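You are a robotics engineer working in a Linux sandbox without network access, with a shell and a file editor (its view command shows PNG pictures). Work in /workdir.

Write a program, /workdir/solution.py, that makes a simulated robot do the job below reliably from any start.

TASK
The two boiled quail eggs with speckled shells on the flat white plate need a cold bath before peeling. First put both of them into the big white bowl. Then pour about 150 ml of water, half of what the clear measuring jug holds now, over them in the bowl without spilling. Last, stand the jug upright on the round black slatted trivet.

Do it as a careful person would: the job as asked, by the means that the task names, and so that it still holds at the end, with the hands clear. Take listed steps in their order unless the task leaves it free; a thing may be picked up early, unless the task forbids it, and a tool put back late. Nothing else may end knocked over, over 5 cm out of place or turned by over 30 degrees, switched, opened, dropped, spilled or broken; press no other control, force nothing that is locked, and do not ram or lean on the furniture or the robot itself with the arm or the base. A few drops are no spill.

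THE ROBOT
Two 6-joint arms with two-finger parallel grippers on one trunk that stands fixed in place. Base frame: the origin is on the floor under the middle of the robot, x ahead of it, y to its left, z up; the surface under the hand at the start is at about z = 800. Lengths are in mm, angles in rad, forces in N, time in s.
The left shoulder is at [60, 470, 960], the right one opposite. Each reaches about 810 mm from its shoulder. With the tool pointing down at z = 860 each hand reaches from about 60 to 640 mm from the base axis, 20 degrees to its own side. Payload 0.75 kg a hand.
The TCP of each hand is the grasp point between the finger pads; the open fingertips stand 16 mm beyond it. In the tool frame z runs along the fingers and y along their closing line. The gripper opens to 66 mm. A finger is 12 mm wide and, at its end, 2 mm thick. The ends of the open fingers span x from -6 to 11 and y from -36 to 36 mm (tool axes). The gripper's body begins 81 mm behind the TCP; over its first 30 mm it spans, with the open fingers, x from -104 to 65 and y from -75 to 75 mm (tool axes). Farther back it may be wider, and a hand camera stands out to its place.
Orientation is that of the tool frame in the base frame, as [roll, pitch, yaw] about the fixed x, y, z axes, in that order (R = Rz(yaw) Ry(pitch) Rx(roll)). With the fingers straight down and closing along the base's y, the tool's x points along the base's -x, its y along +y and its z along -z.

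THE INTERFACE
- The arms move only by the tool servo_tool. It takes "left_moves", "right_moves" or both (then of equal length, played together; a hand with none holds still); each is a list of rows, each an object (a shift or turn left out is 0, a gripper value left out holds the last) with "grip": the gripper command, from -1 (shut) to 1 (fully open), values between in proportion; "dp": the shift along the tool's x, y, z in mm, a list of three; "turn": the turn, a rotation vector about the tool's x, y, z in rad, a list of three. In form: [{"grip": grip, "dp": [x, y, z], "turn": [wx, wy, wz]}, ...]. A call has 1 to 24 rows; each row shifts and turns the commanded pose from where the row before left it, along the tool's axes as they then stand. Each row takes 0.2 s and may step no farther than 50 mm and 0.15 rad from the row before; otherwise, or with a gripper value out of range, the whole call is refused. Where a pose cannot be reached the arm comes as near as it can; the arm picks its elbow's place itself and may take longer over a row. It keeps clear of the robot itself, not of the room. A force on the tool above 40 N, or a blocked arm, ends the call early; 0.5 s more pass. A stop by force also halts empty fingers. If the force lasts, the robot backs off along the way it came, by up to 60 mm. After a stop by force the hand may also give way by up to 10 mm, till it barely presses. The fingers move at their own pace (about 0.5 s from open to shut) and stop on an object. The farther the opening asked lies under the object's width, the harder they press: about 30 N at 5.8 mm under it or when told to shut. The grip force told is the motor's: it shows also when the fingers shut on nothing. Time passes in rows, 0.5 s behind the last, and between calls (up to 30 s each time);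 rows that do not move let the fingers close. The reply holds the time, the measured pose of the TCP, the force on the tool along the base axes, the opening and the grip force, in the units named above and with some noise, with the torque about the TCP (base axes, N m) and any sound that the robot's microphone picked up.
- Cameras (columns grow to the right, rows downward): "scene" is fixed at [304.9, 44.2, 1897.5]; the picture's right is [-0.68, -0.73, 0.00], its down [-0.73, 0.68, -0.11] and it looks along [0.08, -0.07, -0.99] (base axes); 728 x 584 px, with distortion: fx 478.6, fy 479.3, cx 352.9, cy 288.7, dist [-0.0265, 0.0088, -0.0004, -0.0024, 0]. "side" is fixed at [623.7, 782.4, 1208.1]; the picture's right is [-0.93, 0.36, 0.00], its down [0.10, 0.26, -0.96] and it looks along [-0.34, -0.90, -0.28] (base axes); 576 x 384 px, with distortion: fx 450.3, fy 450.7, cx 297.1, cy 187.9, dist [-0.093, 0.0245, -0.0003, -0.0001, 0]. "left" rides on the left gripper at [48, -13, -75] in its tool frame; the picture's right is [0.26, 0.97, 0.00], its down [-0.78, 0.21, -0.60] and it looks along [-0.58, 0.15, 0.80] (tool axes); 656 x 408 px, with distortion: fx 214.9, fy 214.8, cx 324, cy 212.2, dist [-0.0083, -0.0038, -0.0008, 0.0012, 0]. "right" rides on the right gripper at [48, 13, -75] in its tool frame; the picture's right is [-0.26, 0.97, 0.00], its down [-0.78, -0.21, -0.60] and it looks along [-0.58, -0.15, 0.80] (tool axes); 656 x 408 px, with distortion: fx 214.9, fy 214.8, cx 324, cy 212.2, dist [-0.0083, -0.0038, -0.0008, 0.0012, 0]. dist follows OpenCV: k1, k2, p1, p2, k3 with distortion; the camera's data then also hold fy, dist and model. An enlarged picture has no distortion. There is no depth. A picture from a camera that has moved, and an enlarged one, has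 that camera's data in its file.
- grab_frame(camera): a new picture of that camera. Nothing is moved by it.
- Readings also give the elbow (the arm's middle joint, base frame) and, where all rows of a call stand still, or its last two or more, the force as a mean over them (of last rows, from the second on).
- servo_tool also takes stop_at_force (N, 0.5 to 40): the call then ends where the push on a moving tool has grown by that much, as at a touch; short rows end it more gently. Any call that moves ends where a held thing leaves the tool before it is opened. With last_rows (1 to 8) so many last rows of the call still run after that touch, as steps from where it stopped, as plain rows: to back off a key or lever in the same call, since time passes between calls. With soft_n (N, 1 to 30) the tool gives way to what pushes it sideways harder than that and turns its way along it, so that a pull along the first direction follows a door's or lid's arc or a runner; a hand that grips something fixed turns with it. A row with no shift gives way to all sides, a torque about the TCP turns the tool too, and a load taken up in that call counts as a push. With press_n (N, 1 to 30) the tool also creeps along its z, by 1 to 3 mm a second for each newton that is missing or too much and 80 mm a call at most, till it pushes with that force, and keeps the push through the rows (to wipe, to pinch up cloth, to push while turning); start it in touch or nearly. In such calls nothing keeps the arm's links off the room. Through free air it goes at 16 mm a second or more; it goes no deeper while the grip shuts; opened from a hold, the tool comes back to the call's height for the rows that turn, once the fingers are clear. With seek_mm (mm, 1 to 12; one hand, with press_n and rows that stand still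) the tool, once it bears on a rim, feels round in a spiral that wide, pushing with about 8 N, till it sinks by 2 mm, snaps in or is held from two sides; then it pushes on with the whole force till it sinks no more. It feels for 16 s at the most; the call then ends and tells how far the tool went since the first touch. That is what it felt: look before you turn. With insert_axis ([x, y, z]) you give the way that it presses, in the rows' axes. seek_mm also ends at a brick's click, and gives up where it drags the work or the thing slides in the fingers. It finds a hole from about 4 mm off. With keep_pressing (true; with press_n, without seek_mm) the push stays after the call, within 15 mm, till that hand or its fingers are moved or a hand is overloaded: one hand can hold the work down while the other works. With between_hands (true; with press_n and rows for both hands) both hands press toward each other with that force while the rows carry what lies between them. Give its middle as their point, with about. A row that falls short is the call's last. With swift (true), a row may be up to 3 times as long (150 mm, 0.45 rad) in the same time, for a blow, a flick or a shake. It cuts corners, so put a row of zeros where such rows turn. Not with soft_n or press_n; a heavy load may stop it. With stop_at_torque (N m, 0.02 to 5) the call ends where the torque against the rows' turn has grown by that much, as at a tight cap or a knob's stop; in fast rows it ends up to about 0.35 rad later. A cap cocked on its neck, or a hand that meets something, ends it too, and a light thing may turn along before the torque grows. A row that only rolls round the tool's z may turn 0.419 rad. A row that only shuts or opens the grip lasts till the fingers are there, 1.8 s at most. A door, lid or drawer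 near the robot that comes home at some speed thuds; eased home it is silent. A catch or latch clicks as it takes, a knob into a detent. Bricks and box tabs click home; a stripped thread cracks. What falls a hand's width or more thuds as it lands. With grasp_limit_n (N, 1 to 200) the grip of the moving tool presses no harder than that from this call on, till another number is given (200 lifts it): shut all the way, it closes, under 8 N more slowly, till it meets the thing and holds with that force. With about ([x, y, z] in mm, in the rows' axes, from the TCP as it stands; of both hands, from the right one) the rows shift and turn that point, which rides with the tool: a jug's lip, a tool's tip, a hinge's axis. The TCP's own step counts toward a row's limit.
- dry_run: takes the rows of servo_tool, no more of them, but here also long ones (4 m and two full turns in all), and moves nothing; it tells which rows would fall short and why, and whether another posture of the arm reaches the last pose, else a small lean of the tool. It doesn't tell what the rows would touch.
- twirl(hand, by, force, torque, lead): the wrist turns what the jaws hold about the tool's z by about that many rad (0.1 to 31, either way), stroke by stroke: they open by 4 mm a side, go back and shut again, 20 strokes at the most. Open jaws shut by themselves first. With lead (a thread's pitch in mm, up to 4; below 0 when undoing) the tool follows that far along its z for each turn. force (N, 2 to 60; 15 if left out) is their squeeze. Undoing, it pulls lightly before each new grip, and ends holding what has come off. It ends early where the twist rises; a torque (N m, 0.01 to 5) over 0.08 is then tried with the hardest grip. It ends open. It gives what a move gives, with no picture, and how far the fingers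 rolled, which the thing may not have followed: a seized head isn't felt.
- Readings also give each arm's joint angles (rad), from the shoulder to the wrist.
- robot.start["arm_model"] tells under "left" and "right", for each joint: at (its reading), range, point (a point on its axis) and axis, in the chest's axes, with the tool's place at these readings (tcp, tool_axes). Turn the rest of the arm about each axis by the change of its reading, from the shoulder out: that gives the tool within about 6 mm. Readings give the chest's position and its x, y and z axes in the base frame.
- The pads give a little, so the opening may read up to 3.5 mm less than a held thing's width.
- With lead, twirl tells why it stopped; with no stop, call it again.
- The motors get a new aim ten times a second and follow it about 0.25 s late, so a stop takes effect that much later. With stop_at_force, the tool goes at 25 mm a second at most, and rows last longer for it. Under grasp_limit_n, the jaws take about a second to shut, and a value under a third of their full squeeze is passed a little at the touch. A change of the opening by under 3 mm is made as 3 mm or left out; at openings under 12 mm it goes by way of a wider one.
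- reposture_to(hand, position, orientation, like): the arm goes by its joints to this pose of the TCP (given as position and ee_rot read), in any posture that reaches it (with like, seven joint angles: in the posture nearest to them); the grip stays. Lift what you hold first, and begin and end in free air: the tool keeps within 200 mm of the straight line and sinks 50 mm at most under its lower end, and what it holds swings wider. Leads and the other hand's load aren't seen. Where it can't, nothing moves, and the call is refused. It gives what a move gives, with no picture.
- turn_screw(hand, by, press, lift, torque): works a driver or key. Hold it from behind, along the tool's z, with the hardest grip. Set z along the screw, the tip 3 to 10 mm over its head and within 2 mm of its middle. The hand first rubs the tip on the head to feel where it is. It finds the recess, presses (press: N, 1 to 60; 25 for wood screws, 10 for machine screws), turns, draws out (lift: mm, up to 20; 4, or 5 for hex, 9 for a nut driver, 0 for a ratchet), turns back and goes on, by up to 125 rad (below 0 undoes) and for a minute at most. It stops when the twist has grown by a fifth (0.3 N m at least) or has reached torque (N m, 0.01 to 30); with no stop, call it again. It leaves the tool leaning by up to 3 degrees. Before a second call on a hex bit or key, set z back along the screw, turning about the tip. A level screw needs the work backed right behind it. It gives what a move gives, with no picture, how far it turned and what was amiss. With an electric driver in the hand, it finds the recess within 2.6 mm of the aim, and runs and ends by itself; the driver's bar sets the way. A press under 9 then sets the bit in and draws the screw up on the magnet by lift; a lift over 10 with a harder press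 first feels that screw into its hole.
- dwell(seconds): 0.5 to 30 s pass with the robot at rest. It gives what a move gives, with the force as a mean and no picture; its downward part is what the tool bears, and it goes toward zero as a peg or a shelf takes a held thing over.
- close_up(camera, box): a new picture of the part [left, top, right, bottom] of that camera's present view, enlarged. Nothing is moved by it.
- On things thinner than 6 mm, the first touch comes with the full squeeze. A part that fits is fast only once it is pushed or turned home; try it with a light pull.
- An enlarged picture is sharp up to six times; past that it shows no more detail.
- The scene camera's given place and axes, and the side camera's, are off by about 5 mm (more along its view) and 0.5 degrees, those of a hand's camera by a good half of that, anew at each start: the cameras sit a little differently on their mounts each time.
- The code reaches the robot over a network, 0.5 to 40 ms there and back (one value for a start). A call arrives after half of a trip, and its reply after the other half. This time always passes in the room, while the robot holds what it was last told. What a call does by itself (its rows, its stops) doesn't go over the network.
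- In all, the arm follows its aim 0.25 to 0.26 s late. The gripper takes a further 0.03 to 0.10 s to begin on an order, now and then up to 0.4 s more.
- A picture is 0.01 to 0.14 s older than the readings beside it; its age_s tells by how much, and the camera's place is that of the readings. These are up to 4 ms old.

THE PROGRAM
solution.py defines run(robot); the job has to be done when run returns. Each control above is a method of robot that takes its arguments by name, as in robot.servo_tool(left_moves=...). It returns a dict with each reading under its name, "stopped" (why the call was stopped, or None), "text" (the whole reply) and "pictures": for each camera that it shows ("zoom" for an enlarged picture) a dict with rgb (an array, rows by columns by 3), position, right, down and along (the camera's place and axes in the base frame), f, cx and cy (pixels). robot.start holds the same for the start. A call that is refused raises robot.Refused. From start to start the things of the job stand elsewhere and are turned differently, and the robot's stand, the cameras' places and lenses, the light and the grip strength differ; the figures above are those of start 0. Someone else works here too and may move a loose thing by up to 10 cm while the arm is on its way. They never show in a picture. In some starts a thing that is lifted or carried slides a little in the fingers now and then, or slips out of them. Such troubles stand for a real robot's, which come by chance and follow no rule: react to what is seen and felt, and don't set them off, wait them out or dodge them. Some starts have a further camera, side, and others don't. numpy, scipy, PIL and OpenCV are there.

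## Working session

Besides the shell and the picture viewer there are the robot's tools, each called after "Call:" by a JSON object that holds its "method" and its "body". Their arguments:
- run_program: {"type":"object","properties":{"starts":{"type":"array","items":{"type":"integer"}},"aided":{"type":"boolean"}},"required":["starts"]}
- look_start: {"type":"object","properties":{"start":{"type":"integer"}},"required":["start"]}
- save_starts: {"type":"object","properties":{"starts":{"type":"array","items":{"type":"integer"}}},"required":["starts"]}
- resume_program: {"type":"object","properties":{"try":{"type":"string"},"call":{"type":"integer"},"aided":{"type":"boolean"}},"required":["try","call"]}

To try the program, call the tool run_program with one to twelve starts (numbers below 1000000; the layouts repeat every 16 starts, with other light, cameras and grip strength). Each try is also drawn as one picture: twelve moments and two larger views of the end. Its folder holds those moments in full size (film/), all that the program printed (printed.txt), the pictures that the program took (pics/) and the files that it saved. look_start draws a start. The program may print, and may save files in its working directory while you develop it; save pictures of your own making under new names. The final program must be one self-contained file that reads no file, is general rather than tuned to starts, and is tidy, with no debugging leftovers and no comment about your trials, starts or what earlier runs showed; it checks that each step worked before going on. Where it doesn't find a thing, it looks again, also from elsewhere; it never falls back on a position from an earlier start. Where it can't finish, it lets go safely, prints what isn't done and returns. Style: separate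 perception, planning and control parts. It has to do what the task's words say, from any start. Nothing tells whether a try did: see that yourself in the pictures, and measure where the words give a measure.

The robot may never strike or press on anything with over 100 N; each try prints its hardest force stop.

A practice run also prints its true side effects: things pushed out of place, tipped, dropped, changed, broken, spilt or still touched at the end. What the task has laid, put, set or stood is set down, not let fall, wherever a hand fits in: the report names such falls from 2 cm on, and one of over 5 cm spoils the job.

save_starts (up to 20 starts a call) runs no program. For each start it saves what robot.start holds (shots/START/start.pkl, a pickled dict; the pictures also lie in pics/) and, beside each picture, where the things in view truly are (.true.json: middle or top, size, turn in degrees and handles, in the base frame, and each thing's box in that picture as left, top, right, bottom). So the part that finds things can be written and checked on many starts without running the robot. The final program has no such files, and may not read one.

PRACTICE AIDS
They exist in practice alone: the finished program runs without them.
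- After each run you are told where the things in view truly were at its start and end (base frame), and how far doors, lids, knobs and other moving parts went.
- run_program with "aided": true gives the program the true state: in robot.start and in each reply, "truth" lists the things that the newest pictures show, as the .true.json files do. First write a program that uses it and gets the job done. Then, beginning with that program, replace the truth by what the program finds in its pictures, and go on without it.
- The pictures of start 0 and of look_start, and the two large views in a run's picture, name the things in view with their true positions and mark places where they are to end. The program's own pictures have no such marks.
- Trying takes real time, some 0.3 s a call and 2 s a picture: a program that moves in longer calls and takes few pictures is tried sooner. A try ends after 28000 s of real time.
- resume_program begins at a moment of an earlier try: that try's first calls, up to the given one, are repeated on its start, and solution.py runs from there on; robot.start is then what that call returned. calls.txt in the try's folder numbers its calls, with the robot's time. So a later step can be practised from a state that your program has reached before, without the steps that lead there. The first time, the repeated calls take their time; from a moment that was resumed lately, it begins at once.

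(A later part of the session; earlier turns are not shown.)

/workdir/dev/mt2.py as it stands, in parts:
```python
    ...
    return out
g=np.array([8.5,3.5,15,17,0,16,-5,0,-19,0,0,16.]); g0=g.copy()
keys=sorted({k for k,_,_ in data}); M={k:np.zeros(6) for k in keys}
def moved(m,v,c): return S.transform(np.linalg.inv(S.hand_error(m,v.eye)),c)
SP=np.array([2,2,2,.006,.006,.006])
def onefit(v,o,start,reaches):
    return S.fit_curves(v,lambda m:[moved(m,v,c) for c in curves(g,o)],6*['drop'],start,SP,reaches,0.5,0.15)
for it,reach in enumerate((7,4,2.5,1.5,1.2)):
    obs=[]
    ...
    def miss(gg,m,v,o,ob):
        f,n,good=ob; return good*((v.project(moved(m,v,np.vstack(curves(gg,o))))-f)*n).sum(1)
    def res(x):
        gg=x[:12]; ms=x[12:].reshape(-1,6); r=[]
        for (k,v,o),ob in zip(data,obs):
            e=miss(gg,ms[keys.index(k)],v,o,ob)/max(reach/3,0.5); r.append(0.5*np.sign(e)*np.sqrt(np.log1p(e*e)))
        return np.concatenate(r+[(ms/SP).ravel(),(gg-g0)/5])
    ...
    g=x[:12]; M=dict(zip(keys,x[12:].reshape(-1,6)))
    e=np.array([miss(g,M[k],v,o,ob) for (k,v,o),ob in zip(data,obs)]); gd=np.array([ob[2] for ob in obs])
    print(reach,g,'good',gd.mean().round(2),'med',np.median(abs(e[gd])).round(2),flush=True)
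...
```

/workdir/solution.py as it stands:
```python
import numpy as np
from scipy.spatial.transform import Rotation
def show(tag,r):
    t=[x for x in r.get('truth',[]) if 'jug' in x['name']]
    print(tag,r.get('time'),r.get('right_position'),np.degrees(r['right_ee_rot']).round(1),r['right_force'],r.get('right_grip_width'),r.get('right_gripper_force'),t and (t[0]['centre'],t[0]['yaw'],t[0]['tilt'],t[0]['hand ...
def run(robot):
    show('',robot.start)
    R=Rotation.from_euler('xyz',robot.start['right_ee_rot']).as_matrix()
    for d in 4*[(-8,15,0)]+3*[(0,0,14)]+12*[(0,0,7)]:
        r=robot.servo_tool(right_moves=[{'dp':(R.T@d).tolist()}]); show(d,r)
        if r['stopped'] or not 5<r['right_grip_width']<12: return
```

```bash
cd /workdir/dev; python - <<'E'
s=open('mt2.py').read()
i=s.index("    def res(x):"); j=s.index("    e=np.array([miss(g")
s=s[:i]+'''    n=12+6*len(keys)
    for _ in range(4):
        A=np.zeros((n,n)); b=np.zeros(n); sl=max(reach/3,0.4)
        for (k,v,o),ob in zip(data,obs):
            x=np.r_[g,M[k]]; st=np.r_[np.full(15,.01),np.full(3,1e-4)]
            e=miss(g,M[k],v,o,ob); J=np.array([(miss((x+d)[:12],(x+d)[12:],v,o,ob)-e)/d.sum() for d in np.diag(st)]).T
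            w=0.25/sl**2/(1+(e/sl)**2); idx=np.r_[:12,12+6*keys.index(k)+np.arange(6)]
            A[np.ix_(idx,idx)]+=J.T@(w[:,None]*J); b[idx]+=J.T@(w*e)
        x=np.r_[g,np.ravel([M[k] for k in keys])]; pr=1/np.r_[np.full(12,4.),np.tile(SP,len(keys))]**2; pr[[4,10]]=4; pr[[5,11]]=1
        x-=np.linalg.solve(A+np.diag(pr),b+pr*(x-np.r_[g0,np.zeros(n-12)]))
        g=x[:12]; M=dict(zip(keys,x[12:].reshape(-1,6)))
'''+s[j:]
s=s.replace("g=np.array([8.5,3.5,15,17,0,16,-5,0,-19,0,0,16.])","g=np.array([8.4,2.5,13.6,12.5,0,16,-3,0,-16,3,0,16.])").replace("(7,4,2.5,1.5,1.2)","(7,4,2.5,1.5,1.2,1.0)").replace("SP=np.array([2,2,2,","SP=np.array([2.5,2,3,")
open('mt2.py','w').write(s)
E
time python mt2.py | grep -v "^('02[12]"
```

```text
145
7 [  7.14   4.84  11.98  16.14   0.24  16.3   -4.49   0.9  -20.55   5.67   0.26  16.36] good 0.83 med 1.5
4 [  7.57   3.61  12.97  13.7    0.36  16.33  -4.44   0.88 -19.71   5.45   0.23  16.2 ] good 0.78 med 1.02
2.5 [  7.85   2.94  13.2   13.08   0.4   16.4   -4.28   0.79 -19.31   5.3    0.23  16.07] good 0.73 med 0.68
1.5 [  7.98   2.6   13.26  12.93   0.46  16.6   -4.11   0.73 -18.77   5.03   0.29  16.13] good 0.68 med 0.47
1.2 [  8.1    2.29  13.31  12.77   0.41  16.4   -3.76   0.59 -18.15   4.73   0.24  15.98] good 0.66 med 0.37
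1.0 [  8.19   2.04  13.37  12.58   0.34  16.22  -3.37   0.42 -17.76   4.55   0.16  15.71] good 0.65 med 0.36
mean [0. 0. 0.] [ 0. -0.  0.] std [2.3 1.6 3.4] [0.2 0.1 0.3]
per point [-0.  -0.  -0.  -0.  -0.  -0.  -0.  -0.  -0.  -0.  -0.  -0.  -0.  -0.  -0.  -0.  -0.  -0.  -0.  -0.  -0.   0.   0.1 -0.   0.  -0.   0.   0.   0.   0.   0.  -0.  -0.  -0.  -0.  -0.  -0.1 -0.  -0.
 -0.1 -0.1 -0.   0.  -0.   0.   0.  -0.   0.  -0.   0.   0.  -0.   0.   0.   0.   0.   0.  -0.  -0.  -0.  -0.   0.   0.   0.   0.   0.   0.   0.  -0.  -0.  -0.  -0.  -0.1  0.  -0.  -0.1 -0.1  0.
 -0.1 -0.  -0.  -0.  -0.  -0.  -0.  -0.   0.  -0.   0.  -0.  -0.  -0. ]
('023_start48', 'left') [ 2.1 -0.8  0.8] [ 0.3  0.1 -0.5] at tcp [ 2.4 -0.7  1. ]
('023_start48', 'right') [ 1.1 -1.7 -4.2] [ 0.6 -0.1 -0.6] at tcp [ 0.8 -1.9 -4.4]
('023_start49', 'left') [ 1.3  1.3 -5.5] [-0.  -0.1  0.3] at tcp [ 1.1  1.1 -5.6]
('023_start49', 'right') [-1.1  1.5 -0.1] [-0.  -0.1 -0.2] at tcp [-1.3  1.7 -0.1]
('023_start50', 'left') [-0.4  4.  -2.8] [-0.1 -0.3  0. ] at tcp [-0.7  4.  -3.1]
('023_start50', 'right') [ 1.4  1.  -2.6] [ 0.2 -0.   0. ] at tcp [ 1.4  0.7 -2.6]
('023_start51', 'left') [ 2.6 -3.4  2.4] [-0.1  0.1 -0.2] at tcp [ 2.8 -3.1  2.5]
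('023_start51', 'right') [ 2.4 -0.2 -2. ] [ 0.1  0.  -0.1] at tcp [ 2.4 -0.3 -2. ]
('023_start52', 'left') [-0.4 -4.3 -2.6] [-0.   0.   0.3] at tcp [-0.5 -4.5 -2.5]
('023_start52', 'right') [ 0.1 -1.7  2.2] [-0.3  0.1 -0.1] at tcp [ 0.2 -1.2  2.3]
('023_start53', 'left') [-1.6 -0.  -0.5] [0.1 0.1 0.5] at tcp [-1.5 -0.6 -0.4]
('023_start53', 'right') [ 2.2 -1.2 -0.9] [ 0.5 -0.   0.1] at tcp [ 2.2 -1.9 -1.1]
('023_start54', 'left') [-3.3  3.4  2.8] [-0.2 -0.1  0.3] at tcp [-3.5  3.4  2.7]
('023_start54', 'right') [-1.3 -0.6  2.5] [ 0.  -0.2  0.6] at tcp [-1.4 -1.2  2.4]
('023_start55', 'left') [ 0.3  1.5 -5.4] [-0.2 -0.   0.3] at tcp [ 0.1  1.6 -5.5]
('023_start55', 'right') [ 0.4 -1.   2.8] [-0.1  0.  -0.1] at tcp [ 0.4 -0.8  2.9]
('023_start56', 'left') [ 3.  -0.8 -6.4] [ 0.2  0.1 -0.2] at tcp [ 3.1 -1.  -6.3]
('023_start56', 'right') [-1.4 -2.4 -4.5] [-0.3 -0.1  0.6] at tcp [-1.4 -2.6 -4.5]
('023_start57', 'left') [-1.9  4.3 -3.9] [-0.1 -0.1 -0.3] at tcp [-2.   4.7 -4. ]
('023_start57', 'right') [-6.7  0.5  2.6] [-0.  -0.1 -0. ] at tcp [-6.8  0.6  2.5]
('023_start58', 'left') [ 3.6  0.  -3. ] [-0.2  0.   0.1] at tcp [ 3.6  0.1 -3. ]
('023_start58', 'right') [-1.4  1.   2.8] [ 0.1 -0.3  0.1] at tcp [-1.7  0.8  2.6]
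('023_start63', 'left') [-4.2 -1.3 -4. ] [ 0.1 -0.1 -0.2] at tcp [-4.4 -1.2 -4.1]
('023_start63', 'right') [ 3.  -1.8 -1.5] [0. 0. 0.] at tcp [ 3.  -1.9 -1.5]
real	0m45.831s
user	0m44.158s
sys	0m1.551s
```

```bash
cd /workdir; ls; ls dev dev/src; wc -l dev/src/*; cat dev/mk.py
```

```text
dev
pics
runs
shots
solution.py
start0
dev:
a.txt
b.txt
base.py
cm.py
dbg.py
dips.py
e1.py
ed.py
edit1.py
edit2.py
edit3.py
edit4.py
edit5.py
edit6.py
fake.py
force_relay.py
fs.py
gs.py
handerr.py
j1.py
j2.py
j3.py
j4.py
j5.py
lagstat.py
ld.py
lg.py
m.png
m1.png
mk.py
mont.py
mount.pkl
mt1.py
mt2.py
ov.py
ov0.png
ov1.png
ov2.png
ov2.py
ov3.png
overlay.py
ovs0.png
ovs1.png
rect.py
rect2.py
rim0.pkl
rim0.py
rp.py
sh.py
sol.py
src
src_old1
src_old2
src_old3
src_old4
t1.py
t10.py
t11.py
t12.py
t13.py
t14.py
t15.py
t16.py
t17.py
t18.py
t19.py
t2.py
t20.py
t21.py
t22.py
t3.py
t4.py
t5.py
t6.py
t7.py
t8.py
t9.py
tr.sh
truth.pkl
tt.py
tw.py
v.py
w1.py
w2.py
w3.py
water0.py
x1.py
x2.py
x3.py
x4.py
xdeep.py
xh.py

dev/src:
00_head.py
10_geometry.py
20_perception.py
30_planning.py
40_control.py
   52 dev/src/00_head.py
  157 dev/src/10_geometry.py
  441 dev/src/20_perception.py
  526 dev/src/30_planning.py
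  582 dev/src/40_control.py
 1758 total
import glob,types,sys
def source(): return ''.join(open(f).read() for f in sorted(glob.glob('/workdir/dev/src/*.py')))
def module():
    open('/workdir/dev/sol.py','w').write(source())
    import sol; return sol
if __name__=='__main__':
    s=source()
    for f in sys.argv[1:]: s+='\n\n'+open(f).read()
    open('/workdir/solution.py','w').write(s.rstrip()+'\n')
```

```bash
cd /workdir/dev; cat src/00_head.py src/10_geometry.py
```

```text
"""Put two quail eggs into a bowl, pour half of a jug of water over them, stand the jug on a trivet.

Parts: geometry, perception, planning, control. Lengths are in mm, angles in rad, volumes in ml.
Poses are 4 x 4 matrices in the base frame.
"""
import itertools
from collections import Counter
from contextlib import contextmanager, suppress
from dataclasses import dataclass, field, replace
from functools import cache

import cv2
import numpy as np
from scipy.ndimage import correlate1d, map_coordinates
from scipy.optimize import least_squares
from scipy.spatial.transform import Rotation

# Sizes of the things. The jug's frame has its origin under the jug's axis and x toward the spout.
COUNTER = 800.0
PLATE_RADIUS, PLATE_RIM, PLATE_FLOOR = 99.3, 818.5, 805.5
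BOWL_RADIUS, BOWL_RIM, BOWL_FLOOR = 124.0, 898.5, 807.5
CUP_RADIUS, CUP_RIM = 47.5, 874.0
TRIVET_RADIUS, TRIVET_TOP, SLAT_PITCH = 90.0, 818.0, 21.0
EGG_COUNT, EGG_LENGTH, EGG_WIDTH = 2, 34.0, 27.0
JUG_RADIUS, JUG_BASE_RADIUS, JUG_HEIGHT, SPOUT_LENGTH = 58.65, 49.0, 144.0, 11.55
HANDLE_RADIUS, HANDLE_THICKNESS, HANDLE_WIDTH, HANDLE_END = 94.6, 9.0, 27.0, 30.0
HANDLE_TOP, HANDLE_TOP_WIDTH, PINCH_HEIGHT = 132.0, 22.0, 88.0
LIP = np.array([JUG_RADIUS + SPOUT_LENGTH, 0.0, JUG_HEIGHT])

# Outlines seen from above, as (distance from the axis, height).
PLATE_PROFILE = [(0, PLATE_FLOOR), (62, PLATE_FLOOR), (76, 812), (97, 820), (100, 820), (101, COUNTER)]
BOWL_PROFILE = [(0, BOWL_FLOOR), (52, BOWL_FLOOR), (73, 825), (100, 857), (121, 900), (125, 900), (126, COUNTER)]

# Water: the jug's inside, and what the bowl holds with two eggs in it, as (radius of the calm water's edge, volume).
# Rippled water has no meniscus, so its edge looks narrower.
JUG_FLOOR, JUG_FLOOR_RADIUS, JUG_TAPER, USUAL_LEVEL = 5.0, 47.4, 0.065, 44.5
BOWL_CONTENT, MENISCUS = [(54, 25), (60, 62), (64.2, 91), (70, 136), (75.4, 184), (86, 300)], 5.0
PORTION = 150.0
JUG_WEIGHT = {'full': 4.5, 'half': 3.0}  # N

# The robot.
SHOULDERS = {'left': np.array([60.0, 470.0, 960.0]), 'right': np.array([60.0, -470.0, 960.0])}
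OTHER_HAND = {'left': 'right', 'right': 'left'}
UPPER_ARM, FOREARM, HAND_LENGTH, ELBOW_BEND = 305.9, 300.0, 199.8, 0.1968
FULL_REACH, EASY_REACH = 599.0, 582.0  # from the shoulder to the wrist
ARM_WEIGHTS = (8.4, 8.3, 3.8)  # N, lumped at the elbow, the wrist and the TCP
SHOULDER_STRENGTH = 10.1  # N m, the load that a shoulder lifts with ease
STAND_FRONT, STAND_TOP = 205.0, 840.0
FULL_OPENING, FINGERTIP = 66.0, 16.0
UP = np.array([0.0, 0.0, 1.0])


# ---------------------------------------------------------------------------------------------
# Geometry
# ---------------------------------------------------------------------------------------------

def rot(axis, angle):
    """Rotation matrix (or one for each angle) about 'x', 'y' or 'z'."""
    return Rotation.from_rotvec(np.multiply.outer(angle, np.eye(3)['xyz'.index(axis)])).as_matrix()


def rotation(vector):
    return Rotation.from_rotvec(vector).as_matrix()


def rotation_vector(matrix):
    return Rotation.from_matrix(matrix).as_rotvec()


def pose(position=(0, 0, 0), axes=np.eye(3)):
    result = np.eye(4)
    result[:3, :3], result[:3, 3] = axes, position
    return result


def shifted(frame, shift):
    return pose(shift) @ frame


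def plus(frame, change):
    """The pose changed by a shift and a turn about its own origin, both along the base axes."""
    return pose(frame[:3, 3] + change[:3], rotation(change[3:]) @ frame[:3, :3])


def difference(frame, other):
    return np.r_[frame[:3, 3] - other[:3, 3], rotation_vector(frame[:3, :3] @ other[:3, :3].T)]


def turned_about(point, axes):
    """The motion that turns by `axes` and leaves `point` in its place."""
    return pose(point - axes @ point, axes)


def transform(frame, points):
    return points @ np.swapaxes(frame[..., :3, :3], -1, -2) + frame[..., None, :3, 3]


def pointing_down(heading, pitch=0.0):
    """Tool axes with the fingers swung by `pitch` from straight down toward `heading`."""
    return rot('z', heading) @ rot('y', -pitch) @ np.diag([-1.0, 1.0, -1.0])


def wrap(angle):
    return (angle + np.pi) % (2 * np.pi) - np.pi


def bearing(vector):
    return np.arctan2(vector[..., 1], vector[..., 0])


def direction(angle):
    return np.stack([np.cos(angle), np.sin(angle), np.zeros_like(angle, dtype=float)], -1)


def span(a, b):
    """Distance as seen from above."""
    return np.linalg.norm(np.asarray(a)[..., :2] - np.asarray(b)[..., :2], axis=-1)


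def at_height(point, z):
    return np.array([point[0], point[1], z], float)


def nearer_to(point, other, distance):
    """The point, drawn level toward the other until it is no farther from it than `distance`."""
    return point + at_height(other - point, 0) * max(0.0, 1 - distance / (span(point, other) + 1e-9))


def angles(count):
    return np.linspace(-np.pi, np.pi, count, endpoint=False)


def circle(centre, radius, count=120):
    return centre + radius * direction(angles(count))


def line(start, goal, step=25.0, turn=0.1):
    """Poses on the straight way from `start` (left out) to `goal`."""
    shift, swing = goal[:3, 3] - start[:3, 3], rotation_vector(start[:3, :3].T @ goal[:3, :3])
    count = max(1, int(np.ceil(max(np.linalg.norm(shift) / step, np.linalg.norm(swing) / turn))))
    return [pose(start[:3, 3] + t * shift, start[:3, :3] @ rotation(t * swing))
            for t in np.arange(1, count + 1) / count]


def eased(way, step, turn):
    """Poses along a way, at most `step` and `turn` apart, that gather speed and lose it again gently."""
    changes = np.array([difference(b, a) for a, b in zip(way, way[1:])])
    sizes = np.maximum(np.linalg.norm(changes[:, :3], axis=1) / step, np.linalg.norm(changes[:, 3:], axis=1) / turn)
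    marks = np.r_[0, np.cumsum(sizes + 1e-6)]
    rows = np.arange(int(marks[-1]) + 4)
    progress = np.cumsum(np.minimum(4, np.minimum(rows, rows[::-1]) + 1))
    places = np.interp(progress / progress[-1] * marks[-1], marks, np.arange(len(way)))
    return [plus(way[i], (place - i) * changes[i]) for place, i in zip(places, np.minimum(places.astype(int), len(way) - 2))]


@dataclass
class Egg:
    centre: np.ndarray
    yaw: float


@dataclass
class World:
    """Where the things stand (the middle of each one's rim or top, the jug's pose), and where a hand has failed to take one."""
    bowl: np.ndarray = None
    plate: np.ndarray = None
    trivet: np.ndarray = None
    jug: np.ndarray = None
    cups: list = field(default_factory=list)
    eggs: list = field(default_factory=list)
    failures: list = field(default_factory=list)

    def doubt(self, hand, frame):
        """How often that hand has failed to take hold at about that pose."""
        offs = [difference(frame, failed) for failed_hand, failed in self.failures if failed_hand == hand]
        return sum(np.linalg.norm(off[:3]) < 25 and np.linalg.norm(off[3:]) < 0.4 for off in offs)

    def is_laid_out(self):
        return all(thing is not None for thing in (self.bowl, self.plate, self.trivet, self.jug))

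    def in_bowl(self, egg):
        return span(egg.centre, self.bowl) < BOWL_RADIUS - 45

    def is_free(self, point, room):
        """Whether a place on the counter has that much room to its front edge and to all things but the jug."""
        things = [(self.bowl, BOWL_RADIUS), (self.plate, PLATE_RADIUS), (self.trivet, TRIVET_RADIUS)]
        things += [(cup, CUP_RADIUS) for cup in self.cups]
        front = (self.bowl[0] + self.plate[0]) / 2 - BOWL_RADIUS + 3
        return point[0] > front + room and all(span(point, middle) > radius + room for middle, radius in things)

    def dish_near(self, point):
        """The middle and the radius of the rim of the nearer dish, or None."""
        dishes = [dish for dish in ((self.plate, PLATE_RADIUS), (self.bowl, BOWL_RADIUS)) if dish[0] is not None]
        return min(dishes, key=lambda dish: span(dish[0], point), default=None)


def water_radius(level):
    return JUG_FLOOR_RADIUS + JUG_TAPER * (level - JUG_FLOOR)


def jug_content(level):
    return np.pi * water_radius((JUG_FLOOR + level) / 2) ** 2 * (level - JUG_FLOOR) / 1000


def level_for(content):
    levels = np.linspace(JUG_FLOOR, JUG_HEIGHT)
    return np.interp(content, jug_content(levels), levels)
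```

```bash
cd /workdir/dev; cat src/20_perception.py
```

```text
# ---------------------------------------------------------------------------------------------
# Perception
# ---------------------------------------------------------------------------------------------

WORK_MIDDLE, WORK_HALF = np.array([520.0, 0.0, 0.0]), (330, 680)


class View:
    """A picture and its camera. What is hidden or outside the picture reads as NaN."""

    def __init__(self, picture):
        self.rgb = np.array(picture['rgb'], np.float32)
        self.eye = np.array(picture['position'], float)
        u, _, vt = np.linalg.svd(np.array([picture[k] for k in ('right', 'down', 'along')], float).T)
        self.axes = u @ vt
        self.focal = np.array([picture['f'], picture.get('fy', picture['f'])], float)
        self.middle = np.array([picture['cx'], picture['cy']], float)
        self.dist = picture.get('dist', np.zeros(5))
        self.size = np.array(self.rgb.shape[1::-1])

    @property
    def tone(self):
        return np.log(self.rgb.mean(2) + 10)

    @property
    def yellow(self):
        return np.log(self.rgb[..., :2].mean(2) + 20) - np.log(self.rgb[..., 2] + 20)

    @property
    def cyan(self):
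        return np.log(self.rgb[..., 1:].mean(2) + 20) - np.log(self.rgb[..., 0] + 20)

    def project(self, points):
        local = (points - self.eye) @ self.axes
        flat = local[..., :2] / np.maximum(local[..., 2:], 1.0)
        x, y = flat[..., 0], flat[..., 1]
        k1, k2, p1, p2, k3 = self.dist
        r2 = np.minimum(x * x + y * y, 4.0)
        gain = 1 + r2 * (k1 + r2 * (k2 + r2 * k3))
        bent = np.stack([x * gain + 2 * p1 * x * y + p2 * (r2 + 2 * x * x),
                         y * gain + 2 * p2 * x * y + p1 * (r2 + 2 * y * y)], -1)
        return bent * self.focal + self.middle

    def move(self, motion):
        self.eye, self.axes = transform(motion, self.eye)[0], motion[:3, :3] @ self.axes

    def pixels_per_mm(self, point):
        return self.focal[0] / ((point - self.eye) @ self.axes[:, 2])

    def box_around(self, points):
        """The part of the picture that holds the points, in the picture's own proportions."""
        pixels = self.project(points)
        low, high = pixels.min(0), pixels.max(0)
        half = min(((high - low) / self.size).max(), 1.0) * self.size / 2
        middle = np.clip((low + high) / 2, half, self.size - half)
        return [int(v) for v in (*(middle - half), *(middle + half))]

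    def hide(self, points):
        """Blanks out the convex body that has these corners."""
        hull = cv2.convexHull(np.clip(self.project(points), -1e4, 1e4).astype(np.int32))
        mask = cv2.fillConvexPoly(np.zeros(self.rgb.shape[:2], np.uint8), hull, 1)
        grow = 2 * int(self.focal[0] / 45) + 1
        self.rgb[cv2.dilate(mask, np.ones((grow, grow), np.uint8)) > 0] = np.nan


def sample(image, pixels):
    return map_coordinates(image, [pixels[..., 1], pixels[..., 0]], order=1, cval=np.nan)


def blur(image, sigma):
    return cv2.GaussianBlur(image, (0, 0), max(sigma, 0.3))


class Chart:
    """A level plane as it looks from straight above, on a grid in mm."""

    def __init__(self, view, image, centre, half, step):
        xs, ys = (np.arange(-h, h + step / 2, step) for h in np.broadcast_to(half, 2))
        self.step = step
        self.points = centre + np.stack([*np.meshgrid(xs, ys, indexing='ij'), np.zeros((len(xs), len(ys)))], -1)
        self.image = sample(blur(image, 0.4 * step * view.pixels_per_mm(centre)), view.project(self.points))

    def rings(self, radii, rate, count=60):
        """For each cell the mean, over all directions, of `rate` of the values found at those distances."""
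        pad = int(max(radii) / self.step) + 2
        wide = np.pad(self.image, pad, constant_values=np.nan)
        rows, columns = self.image.shape
        total = np.zeros_like(self.image)
        for way in direction(angles(count))[:, :2]:
            cells = pad + np.rint(np.outer(radii, way) / self.step).astype(int)
            total += np.nan_to_num(rate(*(wide[i:i + rows, j:j + columns] for i, j in cells)))
        return total / count

    def peaks(self, score, apart, count):
        """The best places as (score, point), no two of them nearer than `apart`."""
        score, found = np.nan_to_num(score, nan=-np.inf), []
        for _ in range(count):
            cell = np.unravel_index(score.argmax(), score.shape)
            found.append((score[cell], self.points[cell]))
            score = np.where(span(self.points, self.points[cell]) < apart, -np.inf, score)
        return found


def brighter_inside(limit):
    return lambda inner, outer: np.clip((inner - outer) / limit, -0.5, 1)


def bright_line(limit):
    return lambda inner, middle, outer: np.clip((middle - np.maximum(inner, outer)) / limit, -0.3, 1)


def normals_of(pixels):
    """Unit normals of a curve in a picture; outward for one that runs anticlockwise as seen from above."""
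    along = np.gradient(pixels, axis=0)
    return np.stack([-along[:, 1], along[:, 0]], -1) / (np.linalg.norm(along, axis=-1, keepdims=True) + 1e-9)


def balanced(kernel):
    """The kernel with its positive and its negative part each scaled to a sum of one."""
    return kernel / np.where(kernel > 0, kernel[kernel > 0].sum(), -kernel[kernel < 0].sum())


TAPS = np.linspace(-3, 3, 19)
EDGE_KERNELS = {'drop': balanced(-TAPS * np.exp(-TAPS ** 2 / 2)), 'line': balanced((1 - TAPS ** 2) * np.exp(-TAPS ** 2 / 2))}


def trace(image, pixels, reach, width, kind):
    """Looks across a curve for a 'drop' in brightness or a bright 'line'.

    Gives the best place by each point, the curve's normal there and the contrast (NaN where hidden).
    """
    normals = normals_of(pixels)
    step = width / 3
    offsets = np.arange(-int(reach / step) - 9, int(reach / step) + 10) * step
    profile = sample(image, pixels[:, None] + offsets[:, None] * normals[:, None])
    response = correlate1d(profile, EDGE_KERNELS[kind], axis=1)[:, 9:-9]
    best = np.nan_to_num(response, nan=-np.inf).argmax(1)
    contrast = np.where(np.isnan(response[:, response.shape[1] // 2]), np.nan, response[np.arange(len(best)), best])
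    return pixels + offsets[9 + best, None] * normals, normals, contrast


@dataclass
class Fit:
    """A fitted shape: its parameters and, curve by curve, how many points it has, has in view and has on an edge."""
    values: np.ndarray
    points: np.ndarray
    seen: np.ndarray
    hits: np.ndarray

    def in_view(self):
        return self.seen.sum() / self.points.sum()

    def matched(self, curves=slice(None)):
        return self.hits[curves].sum() / max(self.seen[curves].sum(), 1)


def fit_curves(view, curves, kinds, start, spread, reaches, width, contrast):
    """Fits the parameters of `curves`, which gives curves in space, to edges of the given kinds in a picture.

    `spread` is how far each parameter may stray; `reaches` (how far to look, pass by pass) and `width`
    (the blur of an edge) are in mm.
    """
    start, spread = np.array(start, float), np.array(spread, float)
    values, scale = start, view.pixels_per_mm(curves(start)[0].mean(0))
    width, tone = max(width * scale, 0.8), view.tone
    for reach in reaches:
        traces = [trace(tone, view.project(curve), reach * scale, width, kind) for curve, kind in zip(curves(values), kinds)]
        found, normals, strength = (np.concatenate(part) for part in zip(*traces))
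        good, slack = strength > contrast, max(reach * scale / 6, width / 2)

        def misses(trial):
            return good * np.nan_to_num(((view.project(np.vstack(curves(trial))) - found) * normals).sum(1)) / slack

        def residuals(trial):
            miss = misses(trial)
            return np.r_[np.sign(miss) * np.sqrt(np.log1p(miss * miss)), (trial - start) / spread]

        values = least_squares(residuals, values, x_scale=spread, max_nfev=25).x
    points = np.array([len(part[0]) for part in traces])
    seen, hits = np.add.reduceat([np.isfinite(strength), good & (abs(misses(values)) < 2)], np.cumsum(points) - points, 1, int)
    return Fit(values, points, seen, hits)


def find_white_disc(view, radius, height, near=None):
    """The middle of the rim of a white dish, or None."""
    centre, half = (WORK_MIDDLE, WORK_HALF) if near is None else (near, radius + 150)
    chart = Chart(view, view.tone, at_height(centre, height), half, 3.0)
    white = np.nanpercentile(chart.image, 98)
    score = chart.rings([radius - 6, radius + 6], brighter_inside(0.4))
    for ring in (0.55, 0.85):
        score += chart.rings([ring * radius], lambda tone: np.clip(tone - white + 0.45, -0.5, 0.1), 24)
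    for _, point in chart.peaks(score, radius / 2, 2):
        fit = fit_curves(view, lambda v: [circle(point + v, radius)], ['drop'], (0, 0, 0), (20, 20, 6), (10, 5, 4), 2, 0.2)
        inside = sample(view.tone, view.project(circle(point, 0.8 * radius)))
        if fit.in_view() * fit.matched() > 0.4 and abs(fit.values[2]) < 30 and np.nanpercentile(inside, 65) > white - 0.4:
            return level_with(view, point + fit.values, height)
    return None


def level_with(view, point, height):
    """The point at that height which the camera sees in the same place."""
    return view.eye + (point - view.eye) * (height - view.eye[2]) / (point[2] - view.eye[2])


def find_cups(view):
    """The middles of the rims of the cups that stand about."""
    chart = Chart(view, np.log(view.rgb.max(2) + 10), at_height(WORK_MIDDLE, CUP_RIM), WORK_HALF, 2.5)
    score = chart.rings([CUP_RADIUS - 3, CUP_RADIUS + 6], brighter_inside(0.8))
    return [point for value, point in chart.peaks(score, 90, 4) if value > 0.55]


def slat_waves(chart):
    """The chart's fine detail times a wave of the slats' pitch, for each direction in turn."""
    filled = np.where(np.isnan(chart.image), np.nanmedian(chart.image), chart.image)
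    detail = np.clip(filled - blur(filled, 9 / chart.step), -0.2, 0.2)
    for way in direction(np.linspace(0, np.pi, 45, endpoint=False)):
        yield detail * np.exp(2j * np.pi * (chart.points @ way) / SLAT_PITCH)


def trivet_guesses(view):
    """Places with stripes of the trivet's pitch, the likeliest first."""
    chart = Chart(view, view.tone, at_height(WORK_MIDDLE, TRIVET_TOP), WORK_HALF, 3.0)
    score = np.max([np.hypot(blur(wave.real, 13), blur(wave.imag, 13)) for wave in slat_waves(chart)], axis=0)
    score[chart.points[..., 0] < STAND_FRONT + TRIVET_RADIUS] = 0
    return [point for value, point in chart.peaks(score, TRIVET_RADIUS, 3) if value > 0.012]


def fit_trivet(view, guess, reach=40):
    """The middle of the trivet's top from a close picture, by a ring with slats in it; or None."""
    chart = Chart(view, view.tone, guess, TRIVET_RADIUS + reach, 1.0)
    score = sum(chart.rings(TRIVET_RADIUS + np.array([-5, beside]), lambda ring, gap: np.clip((ring - gap) / 0.3, -0.3, 1), 90)
                for beside in (-12, 2))
    value, point = chart.peaks(score, 1, 1)[0]
    if value < 0.7:
        return None
    inside = Chart(view, view.tone, point, 76, 2.0)
    stripes = max(abs(wave[span(inside.points, point) < 76].mean()) for wave in slat_waves(inside))
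    return point if stripes > 0.018 else None


def jug_top_curves(jug):
    """The rim and the two sides of the handle's upper arm."""
    turn, arm = angles(150), np.linspace(-66, -88, 14)
    radius = JUG_RADIUS + SPOUT_LENGTH * np.exp(-(turn / 0.314) ** 2)
    sides = [np.outer(arm[::side], (1, 0, 0)) + (0, side * HANDLE_TOP_WIDTH / 2, HANDLE_TOP) for side in (1, -1)]
    return [transform(jug, curve) for curve in (radius[:, None] * direction(turn) + JUG_HEIGHT * UP, *sides)]


JUG_TOP_KINDS = ('line', 'drop', 'drop')


def jug_guesses(view, foot=COUNTER):
    """Places with a thin bright ring above a pale disc of water, as the middle of the jug's rim."""
    rim = Chart(view, view.tone, at_height(WORK_MIDDLE, foot + JUG_HEIGHT), WORK_HALF, 2.0)
    water = Chart(view, view.tone, at_height(WORK_MIDDLE, foot + 35), WORK_HALF, 2.0)
    disc = water.rings([46, 55], brighter_inside(0.15), 40)
    score = rim.rings(JUG_RADIUS + np.array([-4, 0, 4]), bright_line(0.08)) + 0.5 * cv2.dilate(disc, np.ones((7, 7), np.uint8))
    return [point for _, point in rim.peaks(score, 50, 5)]


def find_rim(view, guess, reach):
    """How clearly a close picture shows the jug's rim near the guess, and where its middle is."""
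    chart = Chart(view, view.tone, guess, JUG_RADIUS + reach + 5, 0.8)
    return chart.peaks(chart.rings(JUG_RADIUS + np.array([-2.4, 0, 2.4]), bright_line(0.08), 90), 1, 1)[0]


def fit_jug(view, guess):
    """The pose of an upright jug from a close picture, given roughly the middle of its rim; or None."""
    foot = find_rim(view, guess, 20)[1] - JUG_HEIGHT * UP
    tone, scale = view.tone, view.pixels_per_mm(guess)

    def evidence(yaw):
        curves = zip(jug_top_curves(pose(foot, rot('z', yaw))), JUG_TOP_KINDS, (0.8, 2.0, 2.0))
        return sum(np.nansum(np.clip(trace(tone, view.project(curve), near * scale, 0.7 * scale, kind)[2], 0, 0.08))
                   for curve, kind, near in curves)

    fit = fit_curves(view, lambda v: jug_top_curves(pose(foot + v[:3], rot('z', v[3]))), JUG_TOP_KINDS,
                     (0, 0, 0, max(angles(120), key=evidence)), (5, 5, 15, 0.2), (2.5, 1.5, 1.5), 0.7, 0.03)
    if fit.in_view() < 0.6 or fit.matched(0) < 0.55:
        return None
    rim = level_with(view, foot + fit.values[:3] + JUG_HEIGHT * UP, guess[2])
    return pose(rim - JUG_HEIGHT * UP, rot('z', fit.values[3]))


def loose_egg_guesses(view, near):
    """Small bright spots on the dark counter around a place."""
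    chart = Chart(view, view.tone, at_height(near, COUNTER + EGG_WIDTH / 2), 380, 2.5)
    score = chart.rings([6, 24], brighter_inside(0.6), 16)
    return [point for value, point in chart.peaks(score, 30, 6) if value > 0.5]


def find_eggs(view, middle, radius):
    """The eggs that lie within `radius` of `middle`, at its height: blobs that are yellower than a dish, or brighter than the counter."""
    chart = Chart(view, view.yellow, middle, radius + 25, 0.7)
    tone = Chart(view, view.tone, middle, radius + 25, 0.7).image
    inside = (span(chart.points, middle) < radius + 12) & np.isfinite(tone)
    if inside.sum() < 2000:
        return []
    ground, brightest = np.percentile(tone[inside], (40, 97))
    if middle[2] > COUNTER + EGG_WIDTH / 2 + 2:
        white = np.percentile(tone[inside], 75)
        tint = blur(chart.image - np.median(chart.image[inside & (tone > white - 0.3)]), 1.0)
        lit = inside & (tone > white - 1.1)
        mask = lit & (tint > max(0.05, 0.5 * np.nanpercentile(tint[lit], 100 - 100 * 500 / lit.sum())))
    else:
        mask = inside & (tone > ground + max(0.25, 0.4 * (brightest - ground)))
    mask = cv2.morphologyEx(mask.astype(np.uint8), cv2.MORPH_OPEN, np.ones((5, 5), np.uint8))
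    eggs = []
    for contour in cv2.findContours(mask, cv2.RETR_EXTERNAL, cv2.CHAIN_APPROX_NONE)[0]:
        body = cv2.fillConvexPoly(np.zeros_like(mask), cv2.convexHull(contour), 1) > 0
        eggs += eggs_in_blob(view, chart.points[body], chart.step)
    return eggs


def eggs_in_blob(view, points, step):
    """No egg, one egg or two that touch, from the cells of a blob."""
    centre = points.mean(0)
    sight = (centre - view.eye) / np.linalg.norm(centre - view.eye)
    share = len(points) * step ** 2 * abs(sight[2]) / (np.pi / 4 * EGG_LENGTH * EGG_WIDTH)
    slant = direction(bearing(sight))
    upright = (points - centre) - np.outer((points - centre) @ slant, slant) * (1 - abs(sight[2]))
    spreads, axes = np.linalg.eigh(np.cov(upright[:, :2].T) + 1e-3 * np.eye(2))
    if 1.5 < share < 2.8 and spreads[1] > 2 * spreads[0]:
        half = upright[:, :2] @ axes[:, 1] > 0
        return eggs_in_blob(view, points[half], step) + eggs_in_blob(view, points[~half], step)
    return [Egg(centre, bearing(axes[:, 1]))] if 0.45 < share < 1.5 and spreads[1] < 4 * spreads[0] else []


def water_in_bowl(view, bowl):
    """How much water a close picture shows in the bowl, by its bluish disc; None if the bowl is not in that place."""
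    fit = fit_curves(view, lambda v: [circle(bowl + v, BOWL_RADIUS)], ['drop'], (0, 0, 0), (8, 8, 15), (8, 5, 3, 3), 1.2, 0.2)
    middle = bowl + fit.values
    if fit.matched() < 0.3 or span(level_with(view, middle, BOWL_RIM), bowl) > 6:
        return None
    radii = np.arange(46, 96, 0.25)
    depth = BOWL_RIM - np.interp(radii, *np.transpose(BOWL_PROFILE))
    pixels = view.project(middle + radii[:, None] * direction(angles(180))[:, None] - depth[:, None] * UP)
    tone, cyan = sample(view.tone, pixels), sample(blur(view.cyan, 1.0), pixels)
    cyan = cyan[tone[:, radii > 60].min(1) > np.nanpercentile(tone, 90) - 0.9]
    if len(cyan) < 40:
        return None
    tint = np.median(cyan - cyan[:, -20:].mean(1, keepdims=True), axis=0)
    drop = tint[:-10] - tint[10:]
    peak = drop.argmax()
    if drop[peak] < 0.018:
        return 0.0
    near = slice(max(peak - 12, 0), peak + 13)
    edge = np.average(radii[5:-5][near], weights=np.maximum(drop[near] - drop[peak] / 2, 0))
    band, pool = np.interp([edge - 1.7, edge - 11], radii, tint)
    rippled = edge > 62.5 and band < 1.35 * pool
    return float(np.interp(edge + MENISCUS * rippled, *np.transpose(BOWL_CONTENT)))


HAND_SPREAD = np.array([15, 15, 12, 0.06, 0.06, 0.04])


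def hand_error(values, tcp):
    """The motion from where a hand is thought to be to where it is: a shift and a turn about its TCP."""
    return shifted(turned_about(tcp, rotation(values[3:6])), values[:3])


def likely_shifts(view, curves, kinds, reach, count=4):
    """The shifts of the camera, up to `reach`, that best lay the curves on edges of the picture."""
    scale, tone, step = view.pixels_per_mm(curves[0].mean(0)), view.tone, reach / 9
    down, right = np.gradient(blur(tone, 0.7 * step * scale) * scale * step / 0.06)
    ridge = np.nan_to_num(np.clip((blur(tone, 0.7 * scale) - blur(tone, 2 * scale)) / 0.04, 0, 1))
    ridge = blur(cv2.dilate(ridge, np.ones((3, 3))), scale)
    shifts = step * np.array(list(itertools.product(range(-9, 10), range(-9, 10), range(-6, 7))))
    score = -0.004 * (shifts / step ** 2 * shifts).sum(1)
    for curve, kind in zip(curves, kinds):
        pixels, normals = view.project(curve[::2] - shifts[:, None]), normals_of(view.project(curve))[::2]
        drop = -sample(right, pixels) * normals[:, 0] - sample(down, pixels) * normals[:, 1]
        score += np.nansum(sample(ridge, pixels) if kind == 'line' else np.clip(drop, -0.3, 1), axis=1)
    best = []
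    for _ in range(count):
        best.append(shifts[score.argmax()])
        score[np.linalg.norm(shifts - best[-1], axis=1) < 3 * step] = -np.inf
    return best


def sight_dish(view, tcp, centre, radius):
    """The hand's error from its own picture of a white dish whose rim is known; or None."""
    rim = circle(centre, radius, 180)
    fits = [fit_curves(view, lambda v: [transform(np.linalg.inv(hand_error(v, tcp)), rim)], ['drop'],
                       (*shift, 0, 0, 0), HAND_SPREAD, (14, 8, 4, 3), 1.0, 0.25)
            for shift in likely_shifts(view, [rim], ['drop'], 45, 3)]
    fits = [fit for fit in fits if np.linalg.norm(fit.values[:3]) < 38 and np.linalg.norm(fit.values[3:]) < 0.14]
    fit = max(fits, key=lambda fit: fit.hits.sum(), default=None)
    return hand_error(fit.values, tcp) if fit and fit.in_view() > 0.3 and fit.matched() > 0.65 else None


def cone_outline(eye, low, high, count):
    """The left side, the right side and the near foot of an upright cone, given by (radius, height) at its ends."""
    radius, height = np.linspace(low, high, count).T[..., None]
    at_eye = low[0] + (high[0] - low[0]) * (eye[2] - low[1]) / (high[1] - low[1])
    half = np.arccos(np.clip(at_eye / np.hypot(*eye[:2]), -1, 1))
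    left, right = (radius * direction(bearing(eye) + side * half) + height * UP for side in (-1, 1))
    return left[::-1], right, low[0] * direction(bearing(eye) + np.linspace(-half, half, 2 * count)) + low[1] * UP


def jug_curves(jug, eye, level):
    """The edges that an upright jug shows to an eye nearby: those of its top, of the handle's bar and of the water."""
    eye = transform(np.linalg.inv(jug), eye)[0]
    bar, section = np.array([-HANDLE_RADIUS, 0, 0]), np.array([HANDLE_THICKNESS / 2, HANDLE_WIDTH / 2, 1])
    sides = [bar + section * side for side in cone_outline((eye - bar) / section, (1, HANDLE_END + 8), (1, 110), 24)[:2]]
    arc = np.linspace(-1, 1, 7)[:, None]
    end = bar + 4 * np.sin(arc) * direction(bearing(eye - bar) + np.pi / 2) + (HANDLE_END + 4 - 4 * np.cos(arc)) * UP
    handle = [curve - np.outer(curve[:, 2] - PINCH_HEIGHT, (0.05, 0, 0)) for curve in (*sides, end)]
    wall = cone_outline(eye, (JUG_FLOOR_RADIUS, JUG_FLOOR), (water_radius(level), level), 14)
    shores = [water_radius(level) * direction(bearing(eye) + turn) + level * UP
              for turn in (np.linspace(1.2, -1.2, 28), np.pi + np.linspace(-1.4, 1.4, 24))]
    return jug_top_curves(jug) + [transform(jug, curve) for curve in (*handle, *wall, *shores)]


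JUG_KINDS, HANDLE_CURVES = JUG_TOP_KINDS + 8 * ('drop',), slice(1, 6)


def sight_jug(view, tcp, jug, level, afresh):
    """The hand's error and the water's level from the hand's picture of the jug; or None.

    Unless it is asked to search afresh, it takes the error to be small.
    """
    def curves(values):
        return jug_curves(np.linalg.inv(hand_error(values, tcp)) @ jug, view.eye, values[6])

    shifts = likely_shifts(view, jug_curves(jug, view.eye, level), JUG_KINDS, 27) if afresh else [np.zeros(3)]
    spread = np.r_[HAND_SPREAD / (2 if afresh else 10), 3]
    fit = max((fit_curves(view, curves, JUG_KINDS, (*shift, 0, 0, 0, level), spread, (6, 4, 3, 2, 2), 0.8, 0.04)
               for shift in shifts), key=lambda fit: fit.hits.sum())
    if fit.in_view() < 0.25 or fit.matched() < 0.45 or fit.matched(HANDLE_CURVES) < 0.28:
        return None
    return hand_error(fit.values, tcp), fit.values[6]


def finger_points(opening, side):
    """Points on one finger's edges in the tool frame."""
    sections = ((16, 6, 0, 2), (0, 11, 1, 10), (-20, 19, 3, 20), (-40, 27, 5, 27), (-60, 24, 6, 28), (-80, 20, 6, 28))
    return np.array([(2 + x, side * (opening / 2 + y), z)
                     for z, width, inner, outer in sections for x in (-width, width) for y in (inner, outer)], float)
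```

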